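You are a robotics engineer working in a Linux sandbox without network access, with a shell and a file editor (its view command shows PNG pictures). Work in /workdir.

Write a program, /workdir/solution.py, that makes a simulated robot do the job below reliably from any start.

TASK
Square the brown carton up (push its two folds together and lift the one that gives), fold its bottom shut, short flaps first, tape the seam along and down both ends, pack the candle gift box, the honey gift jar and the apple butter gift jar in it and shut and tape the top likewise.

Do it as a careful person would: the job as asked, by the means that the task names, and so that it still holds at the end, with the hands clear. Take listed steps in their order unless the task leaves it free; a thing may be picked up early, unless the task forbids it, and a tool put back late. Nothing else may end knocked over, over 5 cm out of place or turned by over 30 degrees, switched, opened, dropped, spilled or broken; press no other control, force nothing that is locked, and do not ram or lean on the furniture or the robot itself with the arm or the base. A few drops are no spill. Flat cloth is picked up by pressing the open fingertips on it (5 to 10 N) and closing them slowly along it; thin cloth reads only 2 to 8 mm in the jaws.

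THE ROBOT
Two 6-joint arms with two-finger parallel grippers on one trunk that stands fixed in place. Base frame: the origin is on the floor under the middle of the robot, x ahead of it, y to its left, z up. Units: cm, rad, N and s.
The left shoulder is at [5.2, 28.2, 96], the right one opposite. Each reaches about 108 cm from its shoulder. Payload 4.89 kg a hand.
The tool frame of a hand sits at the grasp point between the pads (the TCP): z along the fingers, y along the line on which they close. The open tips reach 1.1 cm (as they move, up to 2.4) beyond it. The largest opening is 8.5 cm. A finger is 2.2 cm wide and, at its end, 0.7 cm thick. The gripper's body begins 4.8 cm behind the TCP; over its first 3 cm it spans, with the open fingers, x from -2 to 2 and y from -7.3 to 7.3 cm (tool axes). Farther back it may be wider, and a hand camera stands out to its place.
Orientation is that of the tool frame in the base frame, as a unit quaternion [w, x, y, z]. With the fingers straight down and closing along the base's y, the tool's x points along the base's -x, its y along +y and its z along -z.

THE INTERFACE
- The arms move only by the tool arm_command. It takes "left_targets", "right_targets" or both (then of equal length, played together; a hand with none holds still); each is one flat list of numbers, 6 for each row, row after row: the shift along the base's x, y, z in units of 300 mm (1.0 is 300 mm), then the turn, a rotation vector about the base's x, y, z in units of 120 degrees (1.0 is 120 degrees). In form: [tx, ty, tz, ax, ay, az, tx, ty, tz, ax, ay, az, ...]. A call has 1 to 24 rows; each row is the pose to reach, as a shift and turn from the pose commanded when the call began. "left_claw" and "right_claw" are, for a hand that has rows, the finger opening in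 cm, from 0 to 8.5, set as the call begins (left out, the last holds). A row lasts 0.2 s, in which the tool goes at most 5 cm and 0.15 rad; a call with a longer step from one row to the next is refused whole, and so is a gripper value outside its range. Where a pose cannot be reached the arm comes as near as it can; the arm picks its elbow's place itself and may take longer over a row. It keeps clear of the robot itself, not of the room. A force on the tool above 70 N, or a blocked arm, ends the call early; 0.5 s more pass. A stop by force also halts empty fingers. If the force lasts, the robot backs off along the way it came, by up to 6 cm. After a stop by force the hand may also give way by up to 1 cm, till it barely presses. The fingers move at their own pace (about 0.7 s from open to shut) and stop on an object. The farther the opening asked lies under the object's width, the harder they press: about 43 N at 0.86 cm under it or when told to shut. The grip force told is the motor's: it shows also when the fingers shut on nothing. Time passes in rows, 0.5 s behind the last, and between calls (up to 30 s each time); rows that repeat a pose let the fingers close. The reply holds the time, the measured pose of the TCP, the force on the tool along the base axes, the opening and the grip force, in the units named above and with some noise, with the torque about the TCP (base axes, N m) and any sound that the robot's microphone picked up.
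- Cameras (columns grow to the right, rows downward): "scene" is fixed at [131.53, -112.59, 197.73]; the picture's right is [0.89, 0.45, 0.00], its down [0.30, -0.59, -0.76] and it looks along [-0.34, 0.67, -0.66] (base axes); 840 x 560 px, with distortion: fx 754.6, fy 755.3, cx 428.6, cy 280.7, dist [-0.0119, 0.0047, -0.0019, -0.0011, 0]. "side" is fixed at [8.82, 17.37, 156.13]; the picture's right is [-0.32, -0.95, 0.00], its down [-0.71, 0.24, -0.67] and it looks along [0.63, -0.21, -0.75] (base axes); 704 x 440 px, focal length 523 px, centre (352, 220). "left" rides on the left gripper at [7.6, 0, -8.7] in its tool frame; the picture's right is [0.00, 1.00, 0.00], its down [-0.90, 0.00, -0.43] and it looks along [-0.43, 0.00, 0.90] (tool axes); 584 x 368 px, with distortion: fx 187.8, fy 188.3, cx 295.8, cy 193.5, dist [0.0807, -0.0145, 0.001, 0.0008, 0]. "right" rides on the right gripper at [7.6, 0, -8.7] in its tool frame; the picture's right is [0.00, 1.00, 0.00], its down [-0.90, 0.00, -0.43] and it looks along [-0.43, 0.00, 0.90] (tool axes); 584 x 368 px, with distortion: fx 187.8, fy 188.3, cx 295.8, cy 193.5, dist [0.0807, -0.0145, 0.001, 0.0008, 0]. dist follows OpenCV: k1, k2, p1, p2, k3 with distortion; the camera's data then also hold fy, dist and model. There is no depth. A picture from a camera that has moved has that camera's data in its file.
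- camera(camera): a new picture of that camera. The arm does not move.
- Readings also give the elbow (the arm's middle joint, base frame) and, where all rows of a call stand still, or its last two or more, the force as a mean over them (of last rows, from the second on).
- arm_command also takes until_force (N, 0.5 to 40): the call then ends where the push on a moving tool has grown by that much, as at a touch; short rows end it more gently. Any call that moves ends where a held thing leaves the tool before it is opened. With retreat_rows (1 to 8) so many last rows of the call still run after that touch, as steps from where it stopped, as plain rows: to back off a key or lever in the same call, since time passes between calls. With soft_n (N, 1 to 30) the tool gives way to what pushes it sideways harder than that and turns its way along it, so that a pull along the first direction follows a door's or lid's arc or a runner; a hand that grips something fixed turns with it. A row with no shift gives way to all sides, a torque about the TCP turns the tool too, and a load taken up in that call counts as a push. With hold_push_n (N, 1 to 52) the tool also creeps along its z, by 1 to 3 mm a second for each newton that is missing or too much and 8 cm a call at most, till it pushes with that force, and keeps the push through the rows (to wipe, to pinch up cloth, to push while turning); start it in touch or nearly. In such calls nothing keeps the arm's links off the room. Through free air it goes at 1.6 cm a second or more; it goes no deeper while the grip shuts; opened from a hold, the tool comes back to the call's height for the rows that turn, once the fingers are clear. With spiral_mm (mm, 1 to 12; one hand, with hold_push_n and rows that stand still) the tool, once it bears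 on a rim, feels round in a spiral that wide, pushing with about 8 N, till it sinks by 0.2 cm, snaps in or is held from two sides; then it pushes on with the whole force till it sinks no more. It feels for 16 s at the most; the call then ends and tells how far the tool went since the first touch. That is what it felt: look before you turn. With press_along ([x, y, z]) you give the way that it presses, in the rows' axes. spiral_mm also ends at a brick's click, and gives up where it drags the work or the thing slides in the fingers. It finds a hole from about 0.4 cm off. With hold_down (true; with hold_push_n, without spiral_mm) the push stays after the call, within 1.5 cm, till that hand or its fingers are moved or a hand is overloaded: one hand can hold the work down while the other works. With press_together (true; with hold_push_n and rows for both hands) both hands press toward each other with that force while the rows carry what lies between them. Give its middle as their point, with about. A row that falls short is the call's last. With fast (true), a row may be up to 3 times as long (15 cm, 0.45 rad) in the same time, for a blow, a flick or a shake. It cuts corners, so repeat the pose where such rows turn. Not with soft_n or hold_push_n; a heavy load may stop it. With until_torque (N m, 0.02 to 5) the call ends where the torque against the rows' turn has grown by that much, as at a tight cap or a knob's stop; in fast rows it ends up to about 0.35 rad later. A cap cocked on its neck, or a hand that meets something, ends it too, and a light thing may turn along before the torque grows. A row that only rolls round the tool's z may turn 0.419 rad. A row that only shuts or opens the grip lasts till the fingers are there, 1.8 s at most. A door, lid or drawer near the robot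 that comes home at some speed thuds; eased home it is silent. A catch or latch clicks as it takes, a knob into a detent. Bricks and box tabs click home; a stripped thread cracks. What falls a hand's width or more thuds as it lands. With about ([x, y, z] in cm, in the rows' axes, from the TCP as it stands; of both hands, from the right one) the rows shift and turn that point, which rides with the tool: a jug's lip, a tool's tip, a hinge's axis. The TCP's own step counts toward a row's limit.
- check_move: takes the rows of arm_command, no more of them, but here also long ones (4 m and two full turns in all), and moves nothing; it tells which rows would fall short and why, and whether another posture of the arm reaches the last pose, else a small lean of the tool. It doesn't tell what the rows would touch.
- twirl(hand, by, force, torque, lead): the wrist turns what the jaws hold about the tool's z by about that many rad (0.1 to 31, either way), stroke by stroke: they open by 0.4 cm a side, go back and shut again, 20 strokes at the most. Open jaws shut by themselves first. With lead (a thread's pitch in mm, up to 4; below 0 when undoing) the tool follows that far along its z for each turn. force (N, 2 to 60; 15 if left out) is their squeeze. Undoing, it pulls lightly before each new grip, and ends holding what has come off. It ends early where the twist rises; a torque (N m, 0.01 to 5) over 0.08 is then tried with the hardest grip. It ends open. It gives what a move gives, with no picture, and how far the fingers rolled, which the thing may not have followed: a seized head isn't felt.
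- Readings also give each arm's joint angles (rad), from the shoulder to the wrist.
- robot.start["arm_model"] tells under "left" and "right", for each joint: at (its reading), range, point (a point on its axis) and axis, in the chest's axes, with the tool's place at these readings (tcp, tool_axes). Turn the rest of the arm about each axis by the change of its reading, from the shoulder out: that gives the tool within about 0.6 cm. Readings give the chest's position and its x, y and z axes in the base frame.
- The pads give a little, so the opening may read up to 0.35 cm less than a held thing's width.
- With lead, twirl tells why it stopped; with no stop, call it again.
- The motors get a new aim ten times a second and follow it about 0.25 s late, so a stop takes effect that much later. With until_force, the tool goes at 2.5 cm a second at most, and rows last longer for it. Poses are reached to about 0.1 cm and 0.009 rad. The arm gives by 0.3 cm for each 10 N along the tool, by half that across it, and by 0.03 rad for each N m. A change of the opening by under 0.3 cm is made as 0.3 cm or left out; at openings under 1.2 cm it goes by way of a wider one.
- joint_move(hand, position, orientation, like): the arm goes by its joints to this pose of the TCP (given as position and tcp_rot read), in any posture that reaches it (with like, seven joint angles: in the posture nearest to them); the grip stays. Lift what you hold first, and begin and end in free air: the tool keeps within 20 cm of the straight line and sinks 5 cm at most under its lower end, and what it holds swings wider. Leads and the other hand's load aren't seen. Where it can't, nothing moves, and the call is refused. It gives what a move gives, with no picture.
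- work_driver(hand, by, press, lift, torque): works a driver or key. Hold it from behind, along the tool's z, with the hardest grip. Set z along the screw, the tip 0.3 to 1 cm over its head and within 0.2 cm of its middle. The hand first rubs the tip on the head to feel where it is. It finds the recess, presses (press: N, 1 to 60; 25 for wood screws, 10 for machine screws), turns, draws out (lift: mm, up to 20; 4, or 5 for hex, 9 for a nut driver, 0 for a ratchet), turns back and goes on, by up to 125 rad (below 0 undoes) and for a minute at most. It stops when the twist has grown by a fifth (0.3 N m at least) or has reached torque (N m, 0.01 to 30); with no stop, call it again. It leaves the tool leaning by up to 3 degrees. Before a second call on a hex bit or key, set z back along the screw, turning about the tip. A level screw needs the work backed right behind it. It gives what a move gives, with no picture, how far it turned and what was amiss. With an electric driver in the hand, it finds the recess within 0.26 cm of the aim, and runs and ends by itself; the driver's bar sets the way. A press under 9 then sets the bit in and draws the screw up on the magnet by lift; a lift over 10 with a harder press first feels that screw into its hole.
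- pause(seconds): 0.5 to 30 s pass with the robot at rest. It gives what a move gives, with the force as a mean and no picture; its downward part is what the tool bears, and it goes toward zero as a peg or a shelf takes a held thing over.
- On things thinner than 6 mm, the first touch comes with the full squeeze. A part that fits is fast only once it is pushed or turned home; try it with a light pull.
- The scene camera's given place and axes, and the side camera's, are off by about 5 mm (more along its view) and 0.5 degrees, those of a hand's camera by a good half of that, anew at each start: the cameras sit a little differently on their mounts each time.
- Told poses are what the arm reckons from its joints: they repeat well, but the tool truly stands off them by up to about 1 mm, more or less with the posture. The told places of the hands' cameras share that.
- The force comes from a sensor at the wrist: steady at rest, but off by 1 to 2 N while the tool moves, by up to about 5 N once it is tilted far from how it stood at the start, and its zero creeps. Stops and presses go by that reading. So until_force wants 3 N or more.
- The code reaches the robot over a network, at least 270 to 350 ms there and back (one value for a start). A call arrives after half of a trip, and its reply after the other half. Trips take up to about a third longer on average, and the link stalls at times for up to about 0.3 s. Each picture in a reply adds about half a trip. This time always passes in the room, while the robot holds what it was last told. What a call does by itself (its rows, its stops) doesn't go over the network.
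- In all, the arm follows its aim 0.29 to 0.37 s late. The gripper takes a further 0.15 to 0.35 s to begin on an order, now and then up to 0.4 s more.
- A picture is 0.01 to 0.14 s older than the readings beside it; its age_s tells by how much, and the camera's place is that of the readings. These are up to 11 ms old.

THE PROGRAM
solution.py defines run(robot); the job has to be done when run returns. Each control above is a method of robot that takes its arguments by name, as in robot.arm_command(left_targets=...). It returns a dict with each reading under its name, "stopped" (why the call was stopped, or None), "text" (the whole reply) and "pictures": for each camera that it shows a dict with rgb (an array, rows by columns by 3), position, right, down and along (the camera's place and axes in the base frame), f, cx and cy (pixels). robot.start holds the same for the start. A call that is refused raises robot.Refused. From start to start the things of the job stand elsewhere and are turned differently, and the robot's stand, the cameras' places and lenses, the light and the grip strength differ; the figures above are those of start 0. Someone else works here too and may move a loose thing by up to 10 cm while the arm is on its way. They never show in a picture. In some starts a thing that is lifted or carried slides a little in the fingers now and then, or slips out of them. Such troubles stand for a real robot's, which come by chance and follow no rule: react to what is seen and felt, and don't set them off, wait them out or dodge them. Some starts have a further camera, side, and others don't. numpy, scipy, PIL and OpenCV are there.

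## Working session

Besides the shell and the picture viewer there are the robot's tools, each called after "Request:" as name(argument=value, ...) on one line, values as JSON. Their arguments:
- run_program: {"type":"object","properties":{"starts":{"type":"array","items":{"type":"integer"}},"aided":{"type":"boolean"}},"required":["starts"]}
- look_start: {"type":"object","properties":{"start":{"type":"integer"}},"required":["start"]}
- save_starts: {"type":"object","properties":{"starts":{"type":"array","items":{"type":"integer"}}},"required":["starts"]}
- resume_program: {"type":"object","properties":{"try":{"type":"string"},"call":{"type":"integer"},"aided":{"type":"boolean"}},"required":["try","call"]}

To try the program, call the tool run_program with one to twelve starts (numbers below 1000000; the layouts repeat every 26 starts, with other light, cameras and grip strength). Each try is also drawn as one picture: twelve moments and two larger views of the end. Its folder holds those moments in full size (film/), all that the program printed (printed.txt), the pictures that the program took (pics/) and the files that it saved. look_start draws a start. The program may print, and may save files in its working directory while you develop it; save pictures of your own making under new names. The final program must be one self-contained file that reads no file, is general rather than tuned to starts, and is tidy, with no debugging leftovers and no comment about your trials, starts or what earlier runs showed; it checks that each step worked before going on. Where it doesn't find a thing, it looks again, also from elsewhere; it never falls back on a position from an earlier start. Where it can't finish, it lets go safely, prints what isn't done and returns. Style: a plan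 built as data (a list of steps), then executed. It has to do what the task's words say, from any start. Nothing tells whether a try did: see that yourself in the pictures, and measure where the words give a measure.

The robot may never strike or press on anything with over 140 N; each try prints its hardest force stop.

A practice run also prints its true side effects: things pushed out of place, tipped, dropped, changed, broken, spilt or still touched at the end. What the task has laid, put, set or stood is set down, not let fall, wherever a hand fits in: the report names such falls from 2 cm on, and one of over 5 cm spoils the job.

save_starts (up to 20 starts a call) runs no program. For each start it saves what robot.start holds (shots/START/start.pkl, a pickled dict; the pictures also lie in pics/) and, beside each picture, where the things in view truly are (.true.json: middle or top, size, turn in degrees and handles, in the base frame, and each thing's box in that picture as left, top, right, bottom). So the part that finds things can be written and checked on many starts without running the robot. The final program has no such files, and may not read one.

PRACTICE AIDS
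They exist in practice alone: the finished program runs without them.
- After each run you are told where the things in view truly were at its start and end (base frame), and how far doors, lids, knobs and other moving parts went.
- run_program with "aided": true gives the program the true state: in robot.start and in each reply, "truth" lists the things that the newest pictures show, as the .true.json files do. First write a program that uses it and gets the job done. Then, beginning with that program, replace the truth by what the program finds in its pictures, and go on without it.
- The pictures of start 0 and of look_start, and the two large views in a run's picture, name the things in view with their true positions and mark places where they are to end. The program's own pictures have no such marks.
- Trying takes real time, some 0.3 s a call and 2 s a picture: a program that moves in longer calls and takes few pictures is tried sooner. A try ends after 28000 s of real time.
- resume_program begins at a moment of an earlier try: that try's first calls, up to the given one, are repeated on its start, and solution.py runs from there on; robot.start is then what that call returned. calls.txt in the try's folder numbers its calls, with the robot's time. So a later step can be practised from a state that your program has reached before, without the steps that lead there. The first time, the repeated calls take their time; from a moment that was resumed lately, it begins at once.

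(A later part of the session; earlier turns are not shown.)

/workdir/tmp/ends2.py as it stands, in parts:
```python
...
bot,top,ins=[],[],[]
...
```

View /workdir/tmp/bot.png

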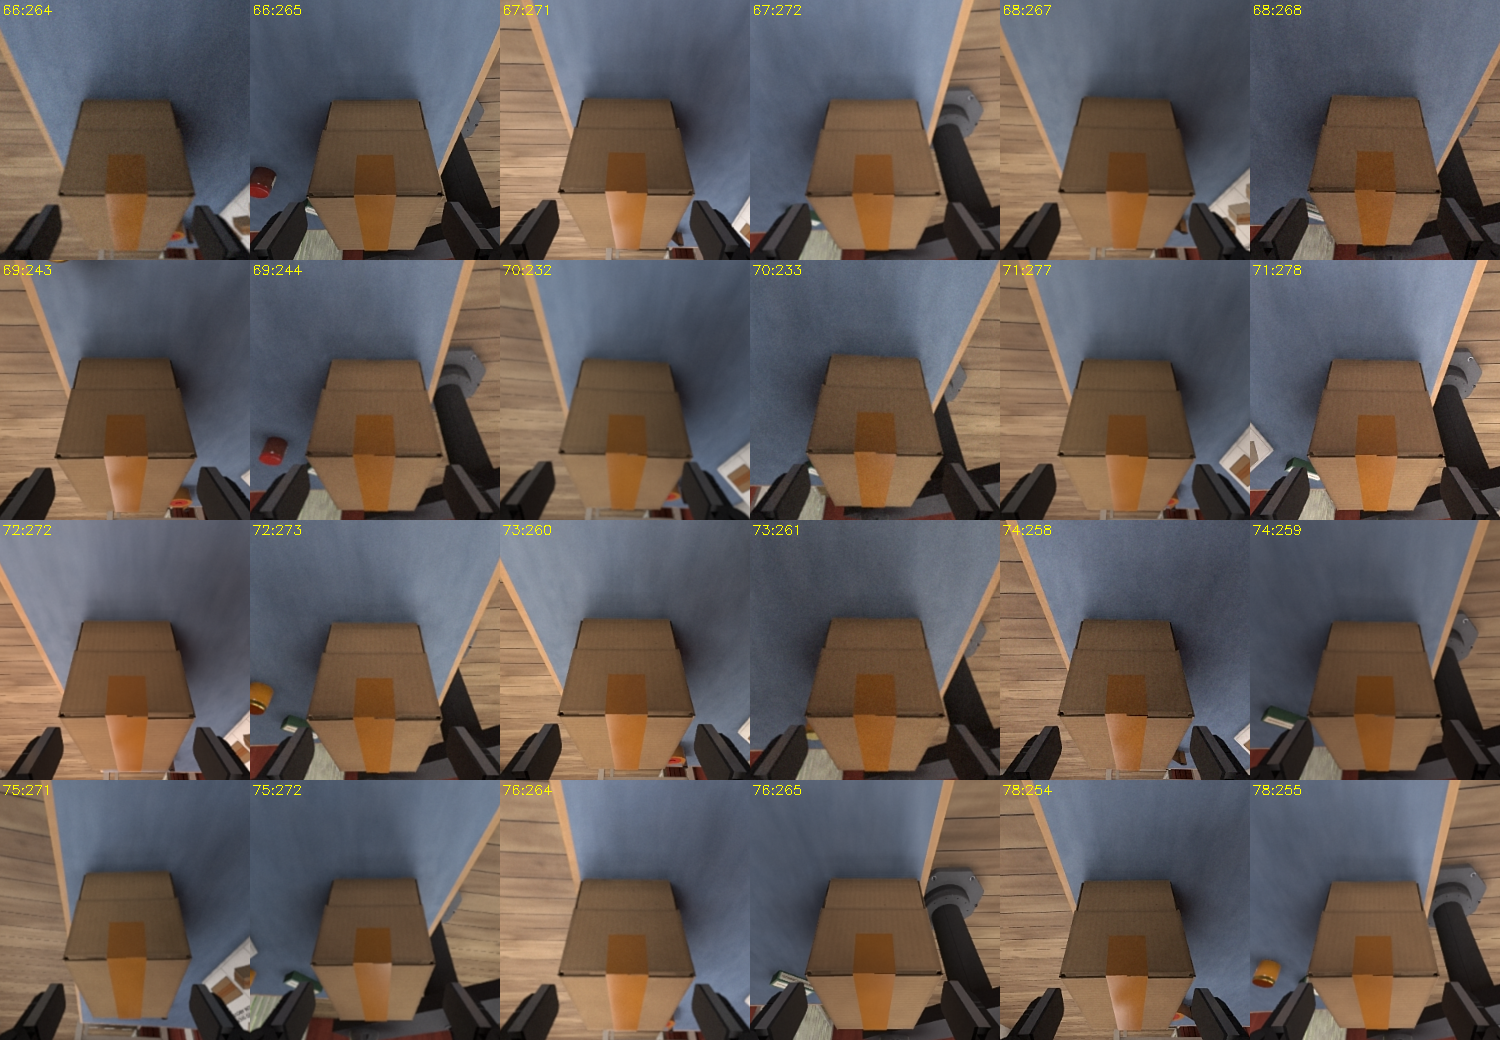

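View /workdir/tmp/in.png

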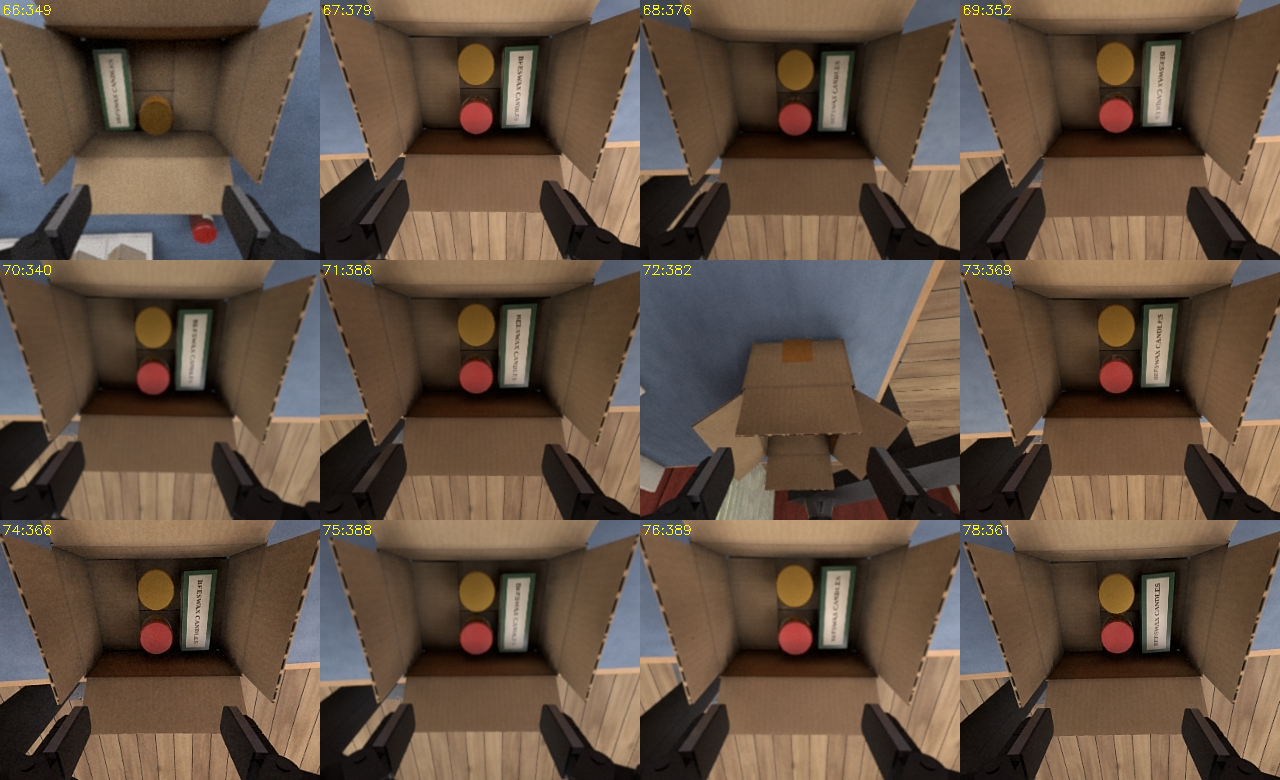

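Request:
run_program(starts=[79,80,81,82,83,84,85,86,87,88,90,103])

```text
start 79: the program ran to its end; ended at 1226 s after 449 calls; force stops 0; side effects: none; picture: runs/078_start79/film.png
truly, at the start (base frame, cm): brown carton middle [83.2, -16.5, 74.2], turned -55.0 degrees; candle gift box middle [78.0, 6.9, 75.6], turned 0.0 degrees; brown carton inside top [79.1, -19.4, 81.8], turned -55.0 degrees; honey gift jar middle [52.8, -12.4, 77.0], turned 55.0 degrees; apple butter gift jar middle [55.9, 9.8, 77.0], turned -60.0 degrees; brown carton back bottom flap middle [84.2, -34.2, 75.1], turned to 0.0 degrees (shut 90.0, open 0.0); brown carton front bottom flap middle [75.5, -21.9, 74.2], turned to 0.0 degrees (shut 90.0, open 0.0); brown carton left bottom flap middle [73.8, -18.8, 74.8], turned to 0.0 degrees (shut 90.0, open 0.0); brown carton right bottom flap middle [86.5, -36.8, 74.4], turned to -0.0 degrees (shut 90.0, open 0.0); brown carton back wall middle [91.8, -28.8, 75.1], turned to 178.0 degrees (shut 90.0, open 0.0); brown carton left wall middle [81.2, -13.6, 74.8], turned to 2.0 degrees (shut 90.0, open 0.0); brown carton right wall middle [93.9, -31.6, 74.4], turned to 2.0 degrees (shut 90.0, open 0.0)
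truly, at the end (base frame, cm): brown carton middle [70.7, -4.9, 79.7], turned -49.0 degrees; candle gift box middle [69.0, -13.8, 76.3], turned 41.0 degrees; brown carton inside top [64.9, -10.0, 74.8], turned -49.0 degrees; honey gift jar middle [67.1, -7.0, 77.4], turned 137.0 degrees; apple butter gift jar middle [62.3, -11.3, 77.4], turned -179.0 degrees; brown carton back top flap middle [62.1, -12.7, 85.3], turned to 89.7 degrees (shut 90.0, open 0.0); brown carton right top flap middle [69.7, -15.6, 84.9], turned to 89.7 degrees (shut 90.0, open 0.0); brown carton back wall middle [59.2, -15.2, 79.7], turned to 90.9 degrees (shut 90.0, open 0.0); brown carton right wall middle [72.3, -18.5, 79.7], turned to 89.1 degrees (shut 90.0, open 0.0); brown carton front top flap middle [67.8, -7.4, 85.3], turned to 89.9 degrees (shut 90.0, open 0.0); brown carton left top flap middle [60.1, -4.5, 84.8], turned to 92.4 degrees (shut 90.0, open 0.0)
truly, parts that move: brown carton back bottom flap turns from 90 (shut) to 0 (open) degrees: 0 at the start, 0 to 90.3 on the way, 90 at the end; brown carton front bottom flap turns from 90 (shut) to 0 (open) degrees: 0 at the start, 0 to 90.3 on the way, 90 at the end; brown carton left bottom flap turns from 90 (shut) to 0 (open) degrees: 0 at the start, 0 to 152.5 on the way, 89.8 at the end; brown carton right bottom flap turns from 90 (shut) to 0 (open) degrees: -0 at the start, -0.1 to 148 on the way, 89.7 at the end; brown carton back wall turns from 90 (shut) to 0 (open) degrees: 178 at the start, 46.7 to 178 on the way, 90.9 at the end; brown carton left wall turns from 90 (shut) to 0 (open) degrees: 2 at the start, 2 to 133.3 on the way, 89.1 at the end; brown carton right wall turns from 90 (shut) to 0 (open)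 degrees: 2 at the start, 2 to 133.3 on the way, 89.1 at the end; brown carton right top flap turns from 90 (shut) to 0 (open) degrees: -0 at the start, -0 to 146.5 on the way, 89.7 at the end
The carton is packed and taped.

start 80: the program ran to its end; ended at 1289 s after 484 calls; force stops 0; side effects: none; picture: runs/078_start80/film.png
truly, at the start (base frame, cm): brown carton middle [79.5, -13.8, 74.2], turned -35.0 degrees; candle gift box middle [69.3, 11.3, 75.6], turned 137.0 degrees; brown carton inside top [76.6, -17.8, 81.8], turned -35.0 degrees; honey gift jar middle [56.4, -12.6, 77.0], turned 9.0 degrees; apple butter gift jar middle [65.1, 0.4, 77.0], turned -51.0 degrees; brown carton left bottom flap middle [71.4, -19.1, 74.8], turned to 0.0 degrees (shut 90.0, open 0.0); brown carton front bottom flap middle [74.0, -21.4, 74.2], turned to 0.0 degrees (shut 90.0, open 0.0); brown carton left wall middle [76.6, -11.7, 74.8], turned to 2.0 degrees (shut 90.0, open 0.0); brown carton back bottom flap middle [86.3, -30.1, 75.1], turned to 0.0 degrees (shut 90.0, open 0.0); brown carton left top flap middle [81.8, -4.4, 74.8], turned to 0.0 degrees (shut 90.0, open 0.0); brown carton right bottom flap middle [89.3, -31.8, 74.4], turned to -0.0 degrees (shut 90.0, open 0.0)
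truly, at the end (base frame, cm): brown carton middle [70.7, -4.1, 79.7], turned -47.0 degrees; candle gift box middle [69.0, -13.4, 76.3], turned 44.0 degrees; honey gift jar middle [67.1, -6.5, 77.4], turned 94.0 degrees; apple butter gift jar middle [62.1, -11.2, 77.4], turned -164.0 degrees; brown carton back top flap middle [62.5, -12.2, 85.3], turned to 89.7 degrees (shut 90.0, open 0.0); brown carton right top flap middle [70.1, -15.0, 84.9], turned to 89.7 degrees (shut 90.0, open 0.0); brown carton back wall middle [59.7, -14.8, 79.7], turned to 91.8 degrees (shut 90.0, open 0.0); brown carton right wall middle [72.7, -17.7, 79.7], turned to 88.2 degrees (shut 90.0, open 0.0); brown carton front top flap middle [67.9, -6.7, 85.3], turned to 89.7 degrees (shut 90.0, open 0.0); brown carton left top flap middle [60.3, -4.0, 84.8], turned to 91.3 degrees (shut 90.0, open 0.0)
truly, parts that move: brown carton left bottom flap turns from 90 (shut) to 0 (open) degrees: 0 at the start, 0 to 148.6 on the way, 89.7 at the end; brown carton front bottom flap turns from 90 (shut) to 0 (open) degrees: 0 at the start, 0 to 90.3 on the way, 90 at the end; brown carton left wall turns from 90 (shut) to 0 (open) degrees: 2 at the start, 2 to 134.5 on the way, 88.2 at the end; brown carton back bottom flap turns from 90 (shut) to 0 (open) degrees: 0 at the start, 0 to 90.4 on the way, 90 at the end; brown carton left top flap turns from 90 (shut) to 0 (open) degrees: 0 at the start, 0 to 150.4 on the way, 91.3 at the end; brown carton right bottom flap turns from 90 (shut) to 0 (open) degrees: -0 at the start, -0.1 to 151.7 on the way, 89.7 at the end; brown carton right wall turns from 90 (shut) to 0 (open) degrees: 2 at the start, 2 to 134.5 on the way, 88.2 at the end;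 brown carton back wall turns from 90 (shut) to 0 (open) degrees: 178 at the start, 45.5 to 178 on the way, 91.8 at the end
pack the apple butter gift jar: the apple butter gift jar has slipped from the left hand
The carton is packed and taped.

start 81: the program ran to its end; ended at 1179 s after 451 calls; force stops 0; side effects: none; picture: runs/078_start81/film.png
truly, at the start (base frame, cm): candle gift box middle [68.0, 12.2, 75.6], turned -175.0 degrees; brown carton inside top [81.7, -7.7, 81.8], turned -108.0 degrees; honey gift jar middle [62.3, -10.5, 77.0], turned 165.0 degrees; apple butter gift jar middle [47.4, 0.1, 77.0], turned -125.0 degrees; brown carton right bottom flap middle [72.0, -23.9, 74.4], turned to -0.0 degrees (shut 90.0, open 0.0); brown carton back bottom flap middle [72.7, -20.5, 75.1], turned to 0.0 degrees (shut 90.0, open 0.0); brown carton right wall middle [80.5, -26.8, 74.4], turned to 2.0 degrees (shut 90.0, open 0.0); brown carton back wall middle [81.6, -23.4, 75.1], turned to 178.0 degrees (shut 90.0, open 0.0); brown carton right top flap middle [89.1, -29.6, 74.4], turned to -0.0 degrees (shut 90.0, open 0.0); brown carton back top flap middle [90.6, -26.4, 75.1], turned to 0.0 degrees (shut 90.0, open 0.0)
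truly, at the end (base frame, cm): brown carton middle [70.9, -4.1, 79.7], turned -45.0 degrees; candle gift box middle [69.8, -13.9, 76.3], turned -132.0 degrees; brown carton inside top [65.4, -9.5, 74.8], turned -45.0 degrees; honey gift jar middle [67.8, -7.0, 77.4], turned -108.0 degrees; apple butter gift jar middle [63.3, -11.6, 77.4], turned 149.0 degrees; brown carton back top flap middle [62.9, -12.5, 85.3], turned to 89.8 degrees (shut 90.0, open 0.0); brown carton right top flap middle [70.7, -15.0, 84.7], turned to 93.2 degrees (shut 90.0, open 0.0); brown carton back wall middle [60.2, -15.2, 79.7], turned to 91.3 degrees (shut 90.0, open 0.0); brown carton right wall middle [73.4, -17.6, 79.7], turned to 88.7 degrees (shut 90.0, open 0.0); brown carton front top flap middle [68.2, -6.8, 85.3], turned to 89.8 degrees (shut 90.0, open 0.0); brown carton left top flap middle [60.4, -4.4, 84.9], turned to 89.7 degrees (shut 90.0, open 0.0)
truly, parts that move: brown carton right bottom flap turns from 90 (shut) to 0 (open) degrees: -0 at the start, -0 to 155.9 on the way, 89.7 at the end; brown carton back bottom flap turns from 90 (shut) to 0 (open) degrees: 0 at the start, 0 to 90.3 on the way, 90 at the end; brown carton right wall turns from 90 (shut) to 0 (open) degrees: 2 at the start, 2 to 133.2 on the way, 88.7 at the end; brown carton back wall turns from 90 (shut) to 0 (open) degrees: 178 at the start, 46.8 to 178 on the way, 91.3 at the end; brown carton right top flap turns from 90 (shut) to 0 (open) degrees: -0 at the start, -0 to 153.4 on the way, 93.2 at the end; brown carton back top flap turns from 90 (shut) to 0 (open) degrees: 0 at the start, -77.9 to 90.3 on the way, 89.8 at the end; brown carton left bottom flap turns from 90 (shut) to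 0 (open) degrees: 0 at the start, 0 to 143.6 on the way, 89.7 at the end; brown carton front bottom flap turns from 90 (shut) to 0 (open) degrees: 0 at the start, 0 to 90.3 on the way, 90 at the end
The carton is packed and taped.

start 82: the program ran to its end; ended at 1354 s after 489 calls; force stops 0; side effects: none; picture: runs/078_start82/film.png
truly, at the start (base frame, cm): brown carton middle [38.5, -50.5, 74.2], turned -88.0 degrees; candle gift box middle [45.9, -13.2, 75.6], turned -161.0 degrees; brown carton inside top [33.5, -50.7, 81.8], turned -88.0 degrees; honey gift jar middle [47.9, -29.1, 77.0], turned 128.0 degrees; apple butter gift jar middle [35.1, -27.9, 77.0], turned 146.0 degrees; brown carton left top flap middle [47.4, -46.7, 74.8], turned to 0.0 degrees (shut 90.0, open 0.0); brown carton front top flap middle [47.9, -50.2, 74.2], turned to 0.0 degrees (shut 90.0, open 0.0); brown carton left wall middle [38.4, -47.0, 74.8], turned to 2.0 degrees (shut 90.0, open 0.0); brown carton back top flap middle [48.4, -65.2, 75.1], turned to 0.0 degrees (shut 90.0, open 0.0); brown carton back wall middle [39.0, -65.5, 75.1], turned to 178.0 degrees (shut 90.0, open 0.0); brown carton left bottom flap middle [29.4, -47.4, 74.8], turned to 0.0 degrees (shut 90.0, open 0.0); brown carton front bottom flap middle [29.1, -50.9, 74.2], turned to 0.0 degrees (shut 90.0, open 0.0); brown carton right top flap middle [48.1, -68.7, 74.4], turned to -0.0 degrees (shut 90.0, open 0.0); brown carton right wall middle [39.2, -69.0, 74.4], turned to 2.0 degrees (shut 90.0, open 0.0); brown carton back bottom flap middle [29.7, -65.9, 75.1], turned to 0.0 degrees (shut 90.0, open 0.0); leaflet middle [74.7, -66.3, 87.3], turned -81.0 degrees
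truly, at the end (base frame, cm): brown carton middle [57.9, -5.2, 79.7], turned -49.0 degrees; candle gift box middle [56.7, -14.5, 76.3], turned -136.0 degrees; brown carton inside top [52.1, -10.2, 74.8], turned -49.0 degrees; honey gift jar middle [54.6, -7.8, 77.4], turned 150.0 degrees; apple butter gift jar middle [49.5, -12.2, 77.4], turned 15.0 degrees; brown carton right top flap middle [57.0, -15.9, 84.7], turned to 92.6 degrees (shut 90.0, open 0.0); brown carton right wall middle [59.6, -18.8, 79.7], turned to 89.0 degrees (shut 90.0, open 0.0); brown carton back top flap middle [49.4, -13.0, 85.3], turned to 90.2 degrees (shut 90.0, open 0.0); brown carton back wall middle [46.5, -15.5, 79.7], turned to 91.0 degrees (shut 90.0, open 0.0); brown carton front top flap middle [55.0, -7.7, 85.3], turned to 90.3 degrees (shut 90.0, open 0.0); brown carton right bottom flap middle [57.0, -15.9, 74.5], turned to 89.7 degrees (shut 90.0, open 0.0); leaflet middle [76.8, -68.3, 87.3], turned -85.0 degrees; brown carton left top flap middle [47.4, -4.7, 84.9], turned to 90.0 degrees (shut 90.0, open 0.0); brown carton back bottom flap middle [49.4, -13.0, 74.2], turned to 90.0 degrees (shut 90.0, open 0.0)
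truly, parts that move: brown carton left top flap turns from 90 (shut) to 0 (open) degrees: 0 at the start, 0 to 147.2 on the way, 90 at the end; brown carton front top flap turns from 90 (shut) to 0 (open) degrees: 0 at the start, -79.1 to 90.3 on the way, 90.3 at the end; brown carton left wall turns from 90 (shut) to 0 (open) degrees: 2 at the start, 2 to 133.5 on the way, 89 at the end; brown carton back top flap turns from 90 (shut) to 0 (open) degrees: 0 at the start, -79.9 to 90.3 on the way, 90.2 at the end; brown carton back wall turns from 90 (shut) to 0 (open) degrees: 178 at the start, 46.5 to 178 on the way, 91 at the end; brown carton left bottom flap turns from 90 (shut) to 0 (open) degrees: 0 at the start, 0 to 151.5 on the way, 89.7 at the end; brown carton front bottom flap turns from 90 (shut) to 0 (open) degrees: 0 at the start, 0 to 90.4 on the way, 90 at the end; brown carton right top flap turns from 90 (shut) to 0 (open) degrees: -0 at the start, -0 to 152.5 on the way, 92.6 at the end
pack the apple butter gift jar: the apple butter gift jar is no longer under the hand
The carton is packed and taped.

start 83: the program ran to its end; ended at 1288 s after 495 calls; force stops 0; side effects: none; picture: runs/078_start83/film.png
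truly, at the start (base frame, cm): brown carton middle [74.1, -10.1, 74.2], turned -44.0 degrees; candle gift box middle [66.8, 16.4, 75.6], turned -161.0 degrees; brown carton inside top [70.6, -13.6, 81.8], turned -44.0 degrees; honey gift jar middle [70.0, 31.6, 77.0], turned 102.0 degrees; apple butter gift jar middle [50.4, 12.0, 77.0], turned -52.0 degrees; brown carton left bottom flap middle [65.3, -14.1, 74.8], turned to 0.0 degrees (shut 90.0, open 0.0); brown carton front bottom flap middle [67.5, -16.8, 74.2], turned to 0.0 degrees (shut 90.0, open 0.0); brown carton left wall middle [71.6, -7.6, 74.8], turned to 2.0 degrees (shut 90.0, open 0.0); brown carton back bottom flap middle [78.2, -27.3, 75.1], turned to 0.0 degrees (shut 90.0, open 0.0)
truly, at the end (base frame, cm): brown carton middle [72.8, -0.3, 79.7], turned -48.0 degrees; candle gift box middle [71.0, -9.3, 76.3], turned -137.0 degrees; honey gift jar middle [69.1, -2.4, 77.4], turned 145.0 degrees; apple butter gift jar middle [63.8, -7.2, 77.4], turned -163.0 degrees; brown carton back top flap middle [64.3, -8.2, 85.3], turned to 90.2 degrees (shut 90.0, open 0.0); brown carton right top flap middle [72.0, -11.0, 84.9], turned to 89.9 degrees (shut 90.0, open 0.0); brown carton back wall middle [61.5, -10.7, 79.7], turned to 90.5 degrees (shut 90.0, open 0.0); brown carton right wall middle [74.6, -13.8, 79.7], turned to 89.5 degrees (shut 90.0, open 0.0)
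truly, parts that move: brown carton left bottom flap turns from 90 (shut) to 0 (open) degrees: 0 at the start, 0 to 148.4 on the way, 89.7 at the end; brown carton front bottom flap turns from 90 (shut) to 0 (open) degrees: 0 at the start, 0 to 90.3 on the way, 90 at the end; brown carton left wall turns from 90 (shut) to 0 (open) degrees: 2 at the start, 2 to 134.4 on the way, 89.5 at the end; brown carton back bottom flap turns from 90 (shut) to 0 (open) degrees: 0 at the start, 0 to 90.3 on the way, 90 at the end; brown carton right wall turns from 90 (shut) to 0 (open) degrees: 2 at the start, 2 to 134.4 on the way, 89.5 at the end; brown carton back wall turns from 90 (shut) to 0 (open) degrees: 178 at the start, 45.6 to 178 on the way, 90.5 at the end; brown carton right bottom flap turns from 90 (shut) to 0 (open) degrees: -0 at the start, -0 to 151.2 on the way, 89.7 at the end; brown carton right top flap turns from 90 (shut) to 0 (open) degrees: -0 at the start, -0 to 146.3 on the way, 89.9 at the end
tape the bottom: the tape gun has slipped from the right hand
tape the bottom: the tape gun has slipped from the right hand
The carton is packed and taped.

start 84: the program ran to its end; ended at 1319 s after 475 calls; force stops 0; side effects: none; picture: runs/078_start84/film.png
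truly, at the start (base frame, cm): brown carton middle [79.3, -7.2, 74.2], turned 62.0 degrees; candle gift box middle [59.8, 24.4, 75.6], turned 75.0 degrees; brown carton inside top [83.7, -9.6, 81.8], turned 62.0 degrees; honey gift jar middle [61.4, 6.6, 77.0], turned 134.0 degrees; apple butter gift jar middle [52.7, 15.2, 77.0], turned -134.0 degrees; brown carton right top flap middle [80.2, 13.4, 74.4], turned to -0.0 degrees (shut 90.0, open 0.0); brown carton back top flap middle [78.2, 10.5, 75.1], turned to 0.0 degrees (shut 90.0, open 0.0); brown carton left top flap middle [69.7, -6.0, 74.8], turned to 0.0 degrees (shut 90.0, open 0.0); brown carton back wall middle [86.4, 6.0, 75.1], turned to 178.0 degrees (shut 90.0, open 0.0); brown carton front top flap middle [71.1, -2.7, 74.2], turned to 0.0 degrees (shut 90.0, open 0.0); brown carton left wall middle [77.6, -10.3, 74.8], turned to 2.0 degrees (shut 90.0, open 0.0)
truly, at the end (base frame, cm): brown carton middle [73.1, 0.7, 79.7], turned -46.0 degrees; candle gift box middle [71.7, -9.0, 76.3], turned 46.0 degrees; brown carton inside top [67.6, -4.6, 74.8], turned -46.0 degrees; honey gift jar middle [69.7, -2.0, 77.4], turned -161.0 degrees; apple butter gift jar middle [65.0, -6.6, 77.4], turned 110.0 degrees; brown carton back top flap middle [64.8, -7.4, 85.3], turned to 89.7 degrees (shut 90.0, open 0.0); brown carton back wall middle [62.1, -10.0, 79.7], turned to 90.4 degrees (shut 90.0, open 0.0); brown carton right top flap middle [72.7, -10.0, 84.8], turned to 92.0 degrees (shut 90.0, open 0.0)
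truly, parts that move: brown carton right top flap turns from 90 (shut) to 0 (open) degrees: -0 at the start, -0.1 to 151.5 on the way, 92 at the end; brown carton back top flap turns from 90 (shut) to 0 (open) degrees: 0 at the start, -80.2 to 90.3 on the way, 89.7 at the end; brown carton left top flap turns from 90 (shut) to 0 (open) degrees: 0 at the start, 0 to 148.5 on the way, 90.1 at the end; brown carton back wall turns from 90 (shut) to 0 (open) degrees: 178 at the start, 45.9 to 178 on the way, 90.4 at the end; brown carton front top flap turns from 90 (shut) to 0 (open) degrees: 0 at the start, -78.7 to 90.3 on the way, 89.8 at the end; brown carton left wall turns from 90 (shut) to 0 (open) degrees: 2 at the start, 2 to 134.1 on the way, 89.6 at the end; brown carton left bottom flap turns from 90 (shut) to 0 (open) degrees: 0 at the start, 0 to 150.4 on the way, 89.7 at the end; brown carton front bottom flap turns from 90 (shut) to 0 (open) degrees: 0 at the start, 0 to 90.4 on the way, 90 at the end
The carton is packed and taped.

start 85: the program ran to its end; ended at 1229 s after 461 calls; force stops 0; side effects: none; picture: runs/078_start85/film.png
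truly, at the start (base frame, cm): brown carton middle [81.8, -18.4, 74.2], turned -38.0 degrees; candle gift box middle [78.0, 9.3, 75.6], turned 51.0 degrees; brown carton inside top [78.8, -22.4, 81.8], turned -38.0 degrees; honey gift jar middle [54.8, 8.7, 77.0], turned 113.0 degrees; apple butter gift jar middle [65.8, 1.8, 77.0], turned -21.0 degrees; brown carton left bottom flap middle [73.5, -23.4, 74.8], turned to 0.0 degrees (shut 90.0, open 0.0); brown carton front bottom flap middle [76.1, -25.9, 74.2], turned to 0.0 degrees (shut 90.0, open 0.0); brown carton left wall middle [79.0, -16.3, 74.8], turned to 2.0 degrees (shut 90.0, open 0.0); brown carton back bottom flap middle [87.9, -35.0, 75.1], turned to 0.0 degrees (shut 90.0, open 0.0); brown carton right bottom flap middle [90.9, -36.9, 74.4], turned to -0.0 degrees (shut 90.0, open 0.0); brown carton back wall middle [93.7, -27.6, 75.1], turned to 178.0 degrees (shut 90.0, open 0.0); brown carton left top flap middle [84.5, -9.2, 74.8], turned to 0.0 degrees (shut 90.0, open 0.0); brown carton front top flap middle [87.5, -11.0, 74.2], turned to 0.0 degrees (shut 90.0, open 0.0); brown carton right wall middle [96.5, -29.7, 74.4], turned to 2.0 degrees (shut 90.0, open 0.0)
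truly, at the end (base frame, cm): brown carton middle [73.2, -0.7, 79.7], turned -48.0 degrees; candle gift box middle [71.5, -10.6, 76.3], turned 44.0 degrees; brown carton inside top [67.6, -5.8, 74.8], turned -48.0 degrees; honey gift jar middle [69.7, -3.4, 77.4], turned 175.0 degrees; apple butter gift jar middle [65.0, -7.7, 77.4], turned -138.0 degrees; brown carton back top flap middle [64.7, -8.5, 85.4], turned to 89.2 degrees (shut 90.0, open 0.0); brown carton right top flap middle [72.6, -11.3, 84.7], turned to 92.9 degrees (shut 90.0, open 0.0); brown carton back wall middle [61.9, -11.1, 79.7], turned to 90.2 degrees (shut 90.0, open 0.0); brown carton right wall middle [75.1, -14.1, 79.7], turned to 89.8 degrees (shut 90.0, open 0.0)
truly, parts that move: brown carton left bottom flap turns from 90 (shut) to 0 (open) degrees: 0 at the start, 0 to 148.1 on the way, 89.7 at the end; brown carton front bottom flap turns from 90 (shut) to 0 (open) degrees: 0 at the start, 0 to 90.3 on the way, 90 at the end; brown carton left wall turns from 90 (shut) to 0 (open) degrees: 2 at the start, 2 to 133.6 on the way, 89.8 at the end; brown carton back bottom flap turns from 90 (shut) to 0 (open) degrees: 0 at the start, 0 to 90.3 on the way, 90 at the end; brown carton right bottom flap turns from 90 (shut) to 0 (open) degrees: -0 at the start, -0.1 to 152.9 on the way, 89.7 at the end; brown carton back wall turns from 90 (shut) to 0 (open) degrees: 178 at the start, 46.4 to 178 on the way, 90.2 at the end; brown carton left top flap turns from 90 (shut) to 0 (open) degrees: 0 at the start, 0 to 148.1 on the way, 89.9 at the end; brown carton front top flap turns from 90 (shut) to 0 (open) degrees: 0 at the start, -81 to 90 on the way, 89.2 at the end
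The carton is packed and taped.

start 86: the program ran to its end; ended at 1187 s after 448 calls; force stops 0; side effects: none; picture: runs/078_start86/film.png
truly, at the start (base frame, cm): brown carton middle [76.7, -11.7, 74.2], turned -45.0 degrees; candle gift box middle [55.6, 14.8, 75.6], turned 95.0 degrees; brown carton inside top [73.2, -15.2, 81.8], turned -45.0 degrees; honey gift jar middle [52.5, -12.9, 77.0], turned -116.0 degrees; apple butter gift jar middle [49.5, 2.4, 77.0], turned 84.0 degrees; brown carton back bottom flap middle [80.7, -28.9, 75.1], turned to 0.0 degrees (shut 90.0, open 0.0); brown carton front bottom flap middle [70.1, -18.3, 74.2], turned to 0.0 degrees (shut 90.0, open 0.0); brown carton left bottom flap middle [67.9, -15.5, 74.8], turned to 0.0 degrees (shut 90.0, open 0.0); brown carton back wall middle [87.3, -22.3, 75.1], turned to 178.0 degrees (shut 90.0, open 0.0); brown carton right wall middle [89.8, -24.8, 74.4], turned to 2.0 degrees (shut 90.0, open 0.0); brown carton left wall middle [74.2, -9.2, 74.8], turned to 2.0 degrees (shut 90.0, open 0.0); brown carton left top flap middle [80.6, -2.8, 74.8], turned to 0.0 degrees (shut 90.0, open 0.0)
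truly, at the end (base frame, cm): brown carton middle [70.9, -4.0, 79.7], turned -45.0 degrees; candle gift box middle [69.5, -13.1, 76.3], turned -134.0 degrees; brown carton inside top [65.5, -9.5, 74.8], turned -45.0 degrees; honey gift jar middle [67.5, -6.3, 77.4], turned -31.0 degrees; apple butter gift jar middle [62.6, -11.4, 77.4], turned -30.0 degrees; brown carton back top flap middle [62.7, -12.1, 85.3], turned to 90.2 degrees (shut 90.0, open 0.0); brown carton right top flap middle [70.7, -14.6, 84.9], turned to 90.0 degrees (shut 90.0, open 0.0); brown carton back wall middle [60.0, -14.8, 79.7], turned to 89.7 degrees (shut 90.0, open 0.0); brown carton right wall middle [73.4, -17.3, 79.7], turned to 90.3 degrees (shut 90.0, open 0.0); brown carton front top flap middle [68.2, -6.7, 85.3], turned to 90.3 degrees (shut 90.0, open 0.0); brown carton left top flap middle [60.2, -4.2, 84.9], turned to 90.2 degrees (shut 90.0, open 0.0)
truly, parts that move: brown carton back bottom flap turns from 90 (shut) to 0 (open) degrees: 0 at the start, 0 to 90.3 on the way, 90 at the end; brown carton front bottom flap turns from 90 (shut) to 0 (open) degrees: 0 at the start, 0 to 90.3 on the way, 90 at the end; brown carton left bottom flap turns from 90 (shut) to 0 (open) degrees: 0 at the start, 0 to 151.1 on the way, 89.7 at the end; brown carton back wall turns from 90 (shut) to 0 (open) degrees: 178 at the start, 46.1 to 178 on the way, 89.7 at the end; brown carton right wall turns from 90 (shut) to 0 (open) degrees: 2 at the start, 2 to 133.9 on the way, 90.3 at the end; brown carton left wall turns from 90 (shut) to 0 (open) degrees: 2 at the start, 2 to 133.9 on the way, 90.3 at the end; brown carton left top flap turns from 90 (shut) to 0 (open) degrees: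 0 at the start, 0 to 148.6 on the way, 90.2 at the end; brown carton back top flap turns from 90 (shut) to 0 (open) degrees: 0 at the start, -78.3 to 90.3 on the way, 90.2 at the end
clear the way: the honey gift jar is no longer under the hand
The carton is packed and taped.

start 87: the program ran to its end; ended at 1207 s after 454 calls; force stops 0; side effects: none; picture: runs/078_start87/film.png
truly, at the start (base frame, cm): brown carton middle [70.9, -8.2, 74.2], turned -29.0 degrees; candle gift box middle [86.1, 10.3, 75.6], turned -159.0 degrees; brown carton inside top [68.5, -12.6, 81.8], turned -29.0 degrees; honey gift jar middle [64.2, 12.8, 77.0], turned -163.0 degrees; apple butter gift jar middle [54.4, 17.3, 77.0], turned -157.0 degrees; brown carton left bottom flap middle [63.5, -14.4, 74.8], turned to 0.0 degrees (shut 90.0, open 0.0); brown carton front bottom flap middle [66.4, -16.5, 74.2], turned to 0.0 degrees (shut 90.0, open 0.0); brown carton back bottom flap middle [79.5, -23.6, 75.1], turned to 0.0 degrees (shut 90.0, open 0.0); brown carton right bottom flap middle [82.8, -25.0, 74.4], turned to -0.0 degrees (shut 90.0, open 0.0); brown carton left wall middle [67.8, -6.5, 74.8], turned to 2.0 degrees (shut 90.0, open 0.0); brown carton back wall middle [84.0, -15.4, 75.1], turned to 178.0 degrees (shut 90.0, open 0.0); brown carton right wall middle [87.1, -17.1, 74.4], turned to 2.0 degrees (shut 90.0, open 0.0); brown carton left top flap middle [72.1, 1.4, 74.8], turned to 0.0 degrees (shut 90.0, open 0.0); brown carton front top flap middle [75.4, 0.0, 74.2], turned to 0.0 degrees (shut 90.0, open 0.0); brown carton back top flap middle [88.5, -7.2, 75.1], turned to 0.0 degrees (shut 90.0, open 0.0); brown carton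 right top flap middle [91.4, -9.2, 74.4], turned to -0.0 degrees (shut 90.0, open 0.0)
truly, at the end (base frame, cm): brown carton middle [72.4, -1.1, 79.7], turned -49.0 degrees; candle gift box middle [70.8, -10.6, 76.3], turned 42.0 degrees; brown carton inside top [66.6, -6.2, 74.8], turned -49.0 degrees; honey gift jar middle [69.1, -3.6, 77.4], turned -61.0 degrees; apple butter gift jar middle [63.9, -8.1, 77.4], turned 86.0 degrees; brown carton back top flap middle [63.8, -8.9, 85.3], turned to 90.2 degrees (shut 90.0, open 0.0); brown carton right top flap middle [71.5, -11.8, 84.8], turned to 92.0 degrees (shut 90.0, open 0.0); brown carton back wall middle [60.9, -11.4, 79.7], turned to 90.6 degrees (shut 90.0, open 0.0); brown carton right wall middle [74.1, -14.7, 79.7], turned to 89.4 degrees (shut 90.0, open 0.0)
truly, parts that move: brown carton left bottom flap turns from 90 (shut) to 0 (open) degrees: 0 at the start, 0 to 152.5 on the way, 89.8 at the end; brown carton front bottom flap turns from 90 (shut) to 0 (open) degrees: 0 at the start, 0 to 90.4 on the way, 90 at the end; brown carton back bottom flap turns from 90 (shut) to 0 (open) degrees: 0 at the start, 0 to 90.4 on the way, 90 at the end; brown carton right bottom flap turns from 90 (shut) to 0 (open) degrees: -0 at the start, -0.1 to 149.9 on the way, 89.7 at the end; brown carton left wall turns from 90 (shut) to 0 (open) degrees: 2 at the start, 2 to 133.2 on the way, 89.4 at the end; brown carton back wall turns from 90 (shut) to 0 (open) degrees: 178 at the start, 46.8 to 178 on the way, 90.6 at the end; brown carton right wall turns from 90 (shut) to 0 (open) degrees: 2 at the start, 2 to 133.2 on the way, 89.4 at the end; brown carton left top flap turns from 90 (shut) to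 0 (open) degrees: 0 at the start, 0 to 147.4 on the way, 89.9 at the end
The carton is packed and taped.

start 88: the program ran to its end; ended at 1508 s after 578 calls; force stops 0; side effects: none; picture: runs/078_start88/film.png
truly, at the start (base frame, cm): brown carton middle [79.6, -11.6, 74.2], turned -73.0 degrees; candle gift box middle [67.3, 4.6, 75.6], turned -43.0 degrees; brown carton inside top [74.8, -13.1, 81.8], turned -73.0 degrees; honey gift jar middle [75.3, 9.3, 77.0], turned -157.0 degrees; apple butter gift jar middle [52.2, 2.6, 77.0], turned -158.0 degrees; brown carton back bottom flap middle [75.1, -28.7, 75.1], turned to 0.0 degrees (shut 90.0, open 0.0); brown carton right bottom flap middle [76.5, -31.9, 74.4], turned to -0.0 degrees (shut 90.0, open 0.0); brown carton back wall middle [84.1, -25.9, 75.1], turned to 178.0 degrees (shut 90.0, open 0.0); brown carton front bottom flap middle [70.6, -14.4, 74.2], turned to 0.0 degrees (shut 90.0, open 0.0); brown carton right wall middle [85.1, -29.3, 74.4], turned to 2.0 degrees (shut 90.0, open 0.0); brown carton left bottom flap middle [69.9, -10.9, 74.8], turned to 0.0 degrees (shut 90.0, open 0.0); brown carton left wall middle [78.5, -8.2, 74.8], turned to 2.0 degrees (shut 90.0, open 0.0); brown carton back top flap middle [93.0, -23.1, 75.1], turned to 0.0 degrees (shut 90.0, open 0.0); brown carton right top flap middle [93.7, -26.5, 74.4], turned to -0.0 degrees (shut 90.0, open 0.0); brown carton front top flap middle [88.5, -8.8, 74.2], turned to 0.0 degrees (shut 90.0, open 0.0); brown carton left top flap middle [87.1, -5.5, 74.8], turned to 0.0 degrees (shut 90.0, open 0.0)
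truly, at the end (base frame, cm): brown carton middle [70.6, -4.1, 79.7], turned -45.0 degrees; brown carton back top flap middle [62.6, -12.5, 85.3], turned to 90.2 degrees (shut 90.0, open 0.0); brown carton right top flap middle [70.4, -14.9, 84.9], turned to 90.0 degrees (shut 90.0, open 0.0); brown carton back wall middle [59.9, -15.1, 79.7], turned to 91.5 degrees (shut 90.0, open 0.0); brown carton right wall middle [73.1, -17.6, 79.7], turned to 88.5 degrees (shut 90.0, open 0.0); brown carton front top flap middle [67.9, -6.8, 85.3], turned to 90.3 degrees (shut 90.0, open 0.0); brown carton left top flap middle [60.1, -4.3, 84.8], turned to 92.4 degrees (shut 90.0, open 0.0)
truly, parts that move: brown carton back bottom flap turns from 90 (shut) to 0 (open) degrees: 0 at the start, 0 to 90.3 on the way, 90 at the end; brown carton right bottom flap turns from 90 (shut) to 0 (open) degrees: -0 at the start, -0 to 147.5 on the way, 89.7 at the end; brown carton back wall turns from 90 (shut) to 0 (open) degrees: 178 at the start, 46.1 to 178 on the way, 91.5 at the end; brown carton front bottom flap turns from 90 (shut) to 0 (open) degrees: 0 at the start, 0 to 90.3 on the way, 90 at the end; brown carton right wall turns from 90 (shut) to 0 (open) degrees: 2 at the start, 2 to 133.9 on the way, 88.5 at the end; brown carton left bottom flap turns from 90 (shut) to 0 (open) degrees: 0 at the start, 0 to 154.7 on the way, 91 at the end; brown carton left wall turns from 90 (shut) to 0 (open) degrees: 2 at the start, 2 to 133.9 on the way, 88.5 at the end; brown carton back top flap turns from 90 (shut) to 0 (open) degrees: 0 at the start, -78.7 to 90.3 on the way, 90.2 at the end
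clear the way: the candle gift box is no longer under the hand
tape the bottom: the tape gun has slipped from the right hand
tape the top: the tape gun has slipped from the right hand
tape the top: the tape gun has slipped from the right hand
The carton is packed and taped.

start 90: the program ran to its end; ended at 1127 s after 435 calls; force stops 0; side effects: none; picture: runs/078_start90/film.png
truly, at the start (base frame, cm): brown carton middle [80.4, -20.7, 74.2], turned -45.0 degrees; candle gift box middle [57.2, -8.6, 75.6], turned 62.0 degrees; brown carton inside top [76.8, -24.1, 81.8], turned -45.0 degrees; honey gift jar middle [65.4, 2.9, 77.0], turned 42.0 degrees; apple butter gift jar middle [43.9, -3.4, 77.0], turned -16.0 degrees; brown carton left bottom flap middle [71.5, -24.5, 74.8], turned to 0.0 degrees (shut 90.0, open 0.0); brown carton front bottom flap middle [73.7, -27.3, 74.2], turned to 0.0 degrees (shut 90.0, open 0.0); brown carton left wall middle [77.9, -18.2, 74.8], turned to 2.0 degrees (shut 90.0, open 0.0); brown carton left top flap middle [84.3, -11.9, 74.8], turned to 0.0 degrees (shut 90.0, open 0.0)
truly, at the end (base frame, cm): brown carton middle [70.4, -5.3, 79.7], turned -46.0 degrees; candle gift box middle [69.3, -14.8, 76.3], turned -134.0 degrees; brown carton inside top [64.9, -10.7, 74.8], turned -46.0 degrees; honey gift jar middle [67.4, -7.8, 77.4], turned 88.0 degrees; apple butter gift jar middle [62.4, -12.8, 77.4], turned -110.0 degrees; brown carton back top flap middle [62.2, -13.5, 85.3], turned to 90.0 degrees (shut 90.0, open 0.0); brown carton right top flap middle [70.1, -16.0, 84.8], turned to 91.7 degrees (shut 90.0, open 0.0); brown carton back wall middle [59.4, -16.1, 79.7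], turned to 90.4 degrees (shut 90.0, open 0.0); brown carton right wall middle [72.7, -18.7, 79.7], turned to 89.6 degrees (shut 90.0, open 0.0); brown carton front top flap middle [67.7, -8.0, 85.3], turned to 90.1 degrees (shut 90.0, open 0.0); brown carton left top flap middle [59.8, -5.4, 84.9], turned to 89.8 degrees (shut 90.0, open 0.0); brown carton back bottom flap middle [62.2, -13.5, 74.2], turned to 90.0 degrees (shut 90.0, open 0.0)
truly, parts that move: brown carton left bottom flap turns from 90 (shut) to 0 (open) degrees: 0 at the start, 0 to 146.7 on the way, 89.7 at the end; brown carton front bottom flap turns from 90 (shut) to 0 (open) degrees: 0 at the start, 0 to 90.3 on the way, 90 at the end; brown carton left wall turns from 90 (shut) to 0 (open) degrees: 2 at the start, 2 to 133.4 on the way, 89.6 at the end; brown carton left top flap turns from 90 (shut) to 0 (open) degrees: 0 at the start, 0 to 146.4 on the way, 89.8 at the end; brown carton back bottom flap turns from 90 (shut) to 0 (open) degrees: 0 at the start, 0 to 90.3 on the way, 90 at the end; brown carton right bottom flap turns from 90 (shut) to 0 (open) degrees: -0 at the start, -0.1 to 152.6 on the way, 89.7 at the end; brown carton back wall turns from 90 (shut) to 0 (open) degrees: 178 at the start, 46.6 to 178 on the way, 90.4 at the end; brown carton right wall turns from 90 (shut) to 0 (open) degrees: 2 at the start, 2 to 133.4 on the way, 89.6 at the end
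The carton is packed and taped.

start 103: the program ran to its end; ended at 1561 s after 612 calls; force stops 0; side effects: none; picture: runs/078_start103/film.png
truly, at the start (base frame, cm): brown carton middle [82.4, -13.8, 74.2], turned -56.0 degrees; candle gift box middle [82.5, 15.8, 75.6], turned -37.0 degrees; brown carton inside top [78.3, -16.5, 81.8], turned -56.0 degrees; honey gift jar middle [63.2, -3.2, 77.0], turned -34.0 degrees; apple butter gift jar middle [66.0, 6.6, 77.0], turned -51.0 degrees; brown carton back bottom flap middle [83.1, -31.4, 75.1], turned to 0.0 degrees (shut 90.0, open 0.0); brown carton front bottom flap middle [74.6, -19.0, 74.2], turned to 0.0 degrees (shut 90.0, open 0.0); brown carton left bottom flap middle [73.0, -15.9, 74.8], turned to 0.0 degrees (shut 90.0, open 0.0); brown carton right bottom flap middle [85.4, -34.1, 74.4], turned to -0.0 degrees (shut 90.0, open 0.0)
truly, at the end (base frame, cm): brown carton middle [71.6, -2.1, 79.7], turned -46.0 degrees; candle gift box middle [70.5, -10.9, 76.3], turned 45.0 degrees; brown carton back top flap middle [63.5, -10.3, 85.3], turned to 89.9 degrees (shut 90.0, open 0.0); brown carton right top flap middle [71.2, -12.9, 84.9], turned to 89.7 degrees (shut 90.0, open 0.0); brown carton back wall middle [60.7, -13.0, 79.7], turned to 91.1 degrees (shut 90.0, open 0.0); brown carton right wall middle [73.9, -15.6, 79.7], turned to 88.9 degrees (shut 90.0, open 0.0)
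truly, parts that move: brown carton back bottom flap turns from 90 (shut) to 0 (open) degrees: 0 at the start, 0 to 90.3 on the way, 90 at the end; brown carton front bottom flap turns from 90 (shut) to 0 (open) degrees: 0 at the start, 0 to 90.3 on the way, 90 at the end; brown carton left bottom flap turns from 90 (shut) to 0 (open) degrees: 0 at the start, 0 to 145.3 on the way, 89.9 at the end; brown carton right bottom flap turns from 90 (shut) to 0 (open) degrees: -0 at the start, -0.1 to 155.4 on the way, 89.7 at the end; brown carton back wall turns from 90 (shut) to 0 (open) degrees: 178 at the start, 46.1 to 178 on the way, 91.1 at the end; brown carton right wall turns from 90 (shut) to 0 (open) degrees: 2 at the start, 2 to 133.9 on the way, 88.9 at the end; brown carton right top flap turns from 90 (shut) to 0 (open) degrees: -0 at the start, -0 to 147 on the way, 89.7 at the end; brown carton back top flap turns from 90 (shut) to 0 (open) degrees: 0 at the start, -78.3 to 90.3 on the way, 89.9 at the end
clear the way: the apple butter gift jar has slipped from the left hand
tape the bottom: the tape gun has slipped from the right hand
The carton is packed and taped.
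```

```bash
cd /workdir; python3 tmp/ends2.py 078; python3 - <<'E'
import cv2,numpy as np
a,b=cv2.imread('/workdir/tmp/bot.png'),cv2.imread('/workdir/tmp/top.png')
cv2.imwrite('/workdir/tmp/a.png',cv2.resize(np.vstack([a,b]),None,fx=.72,fy=.72,interpolation=cv2.INTER_AREA))
E
ls runs/078_start82/film; ls runs/078_start82/pics | grep png | tr '\n' ' '
```

```text
00_0s.png
01_35s.png
02_92s.png
03_130s.png
04_198s.png
05_316s.png
06_445s.png
07_688s.png
08_811s.png
09_953s.png
10_1173s.png
11_1354s.png
000_left.png 000_right.png 000_scene.png 000_side.png 001_left.png 002_right.png 003_scene.png 004_side.png 007_left.png 008_right.png 010_left.png 011_right.png 013_scene.png 014_side.png 020_right.png 023_right.png 026_right.png 040_right.png 044_right.png 047_right.png 050_right.png 063_right.png 067_right.png 071_right.png 073_right.png 091_right.png 095_left.png 096_right.png 098_left.png 099_right.png 109_left.png 110_right.png 134_left.png 135_right.png 138_left.png 139_right.png 149_left.png 150_right.png 152_left.png 153_right.png 165_left.png 166_right.png 176_left.png 177_right.png 180_right.png 183_right.png 186_right.png 191_right.png 194_left.png 203_right.png 217_right.png 220_right.png 271_right.png 279_left.png 280_right.png 282_left.png 283_right.png 293_left.png 294_right.png 296_left.png 297_right.png 307_left.png 308_right.png 310_left.png 311_right.png 319_left.png 320_right.png 327_right.png 331_right.png 333_right.png 348_right.png 351_left.png 352_right.png 356_right.png 359_right.png 361_right.png 373_right.png 376_left.png 377_right.png 382_right.png 385_right.png 389_left.png 390_right.png 394_right.png 396_right.png 399_right.png 401_right.png 413_right.png 416_left.png 417_right.png 427_left.png 428_right.png 440_left.png 441_right.png 444_right.png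 446_right.png 450_right.png 455_right.png 458_left.png 465_right.png 479_right.png 482_right.png 531_right.png 539_left.png 540_right.png 543_right.png 545_right.png 
```

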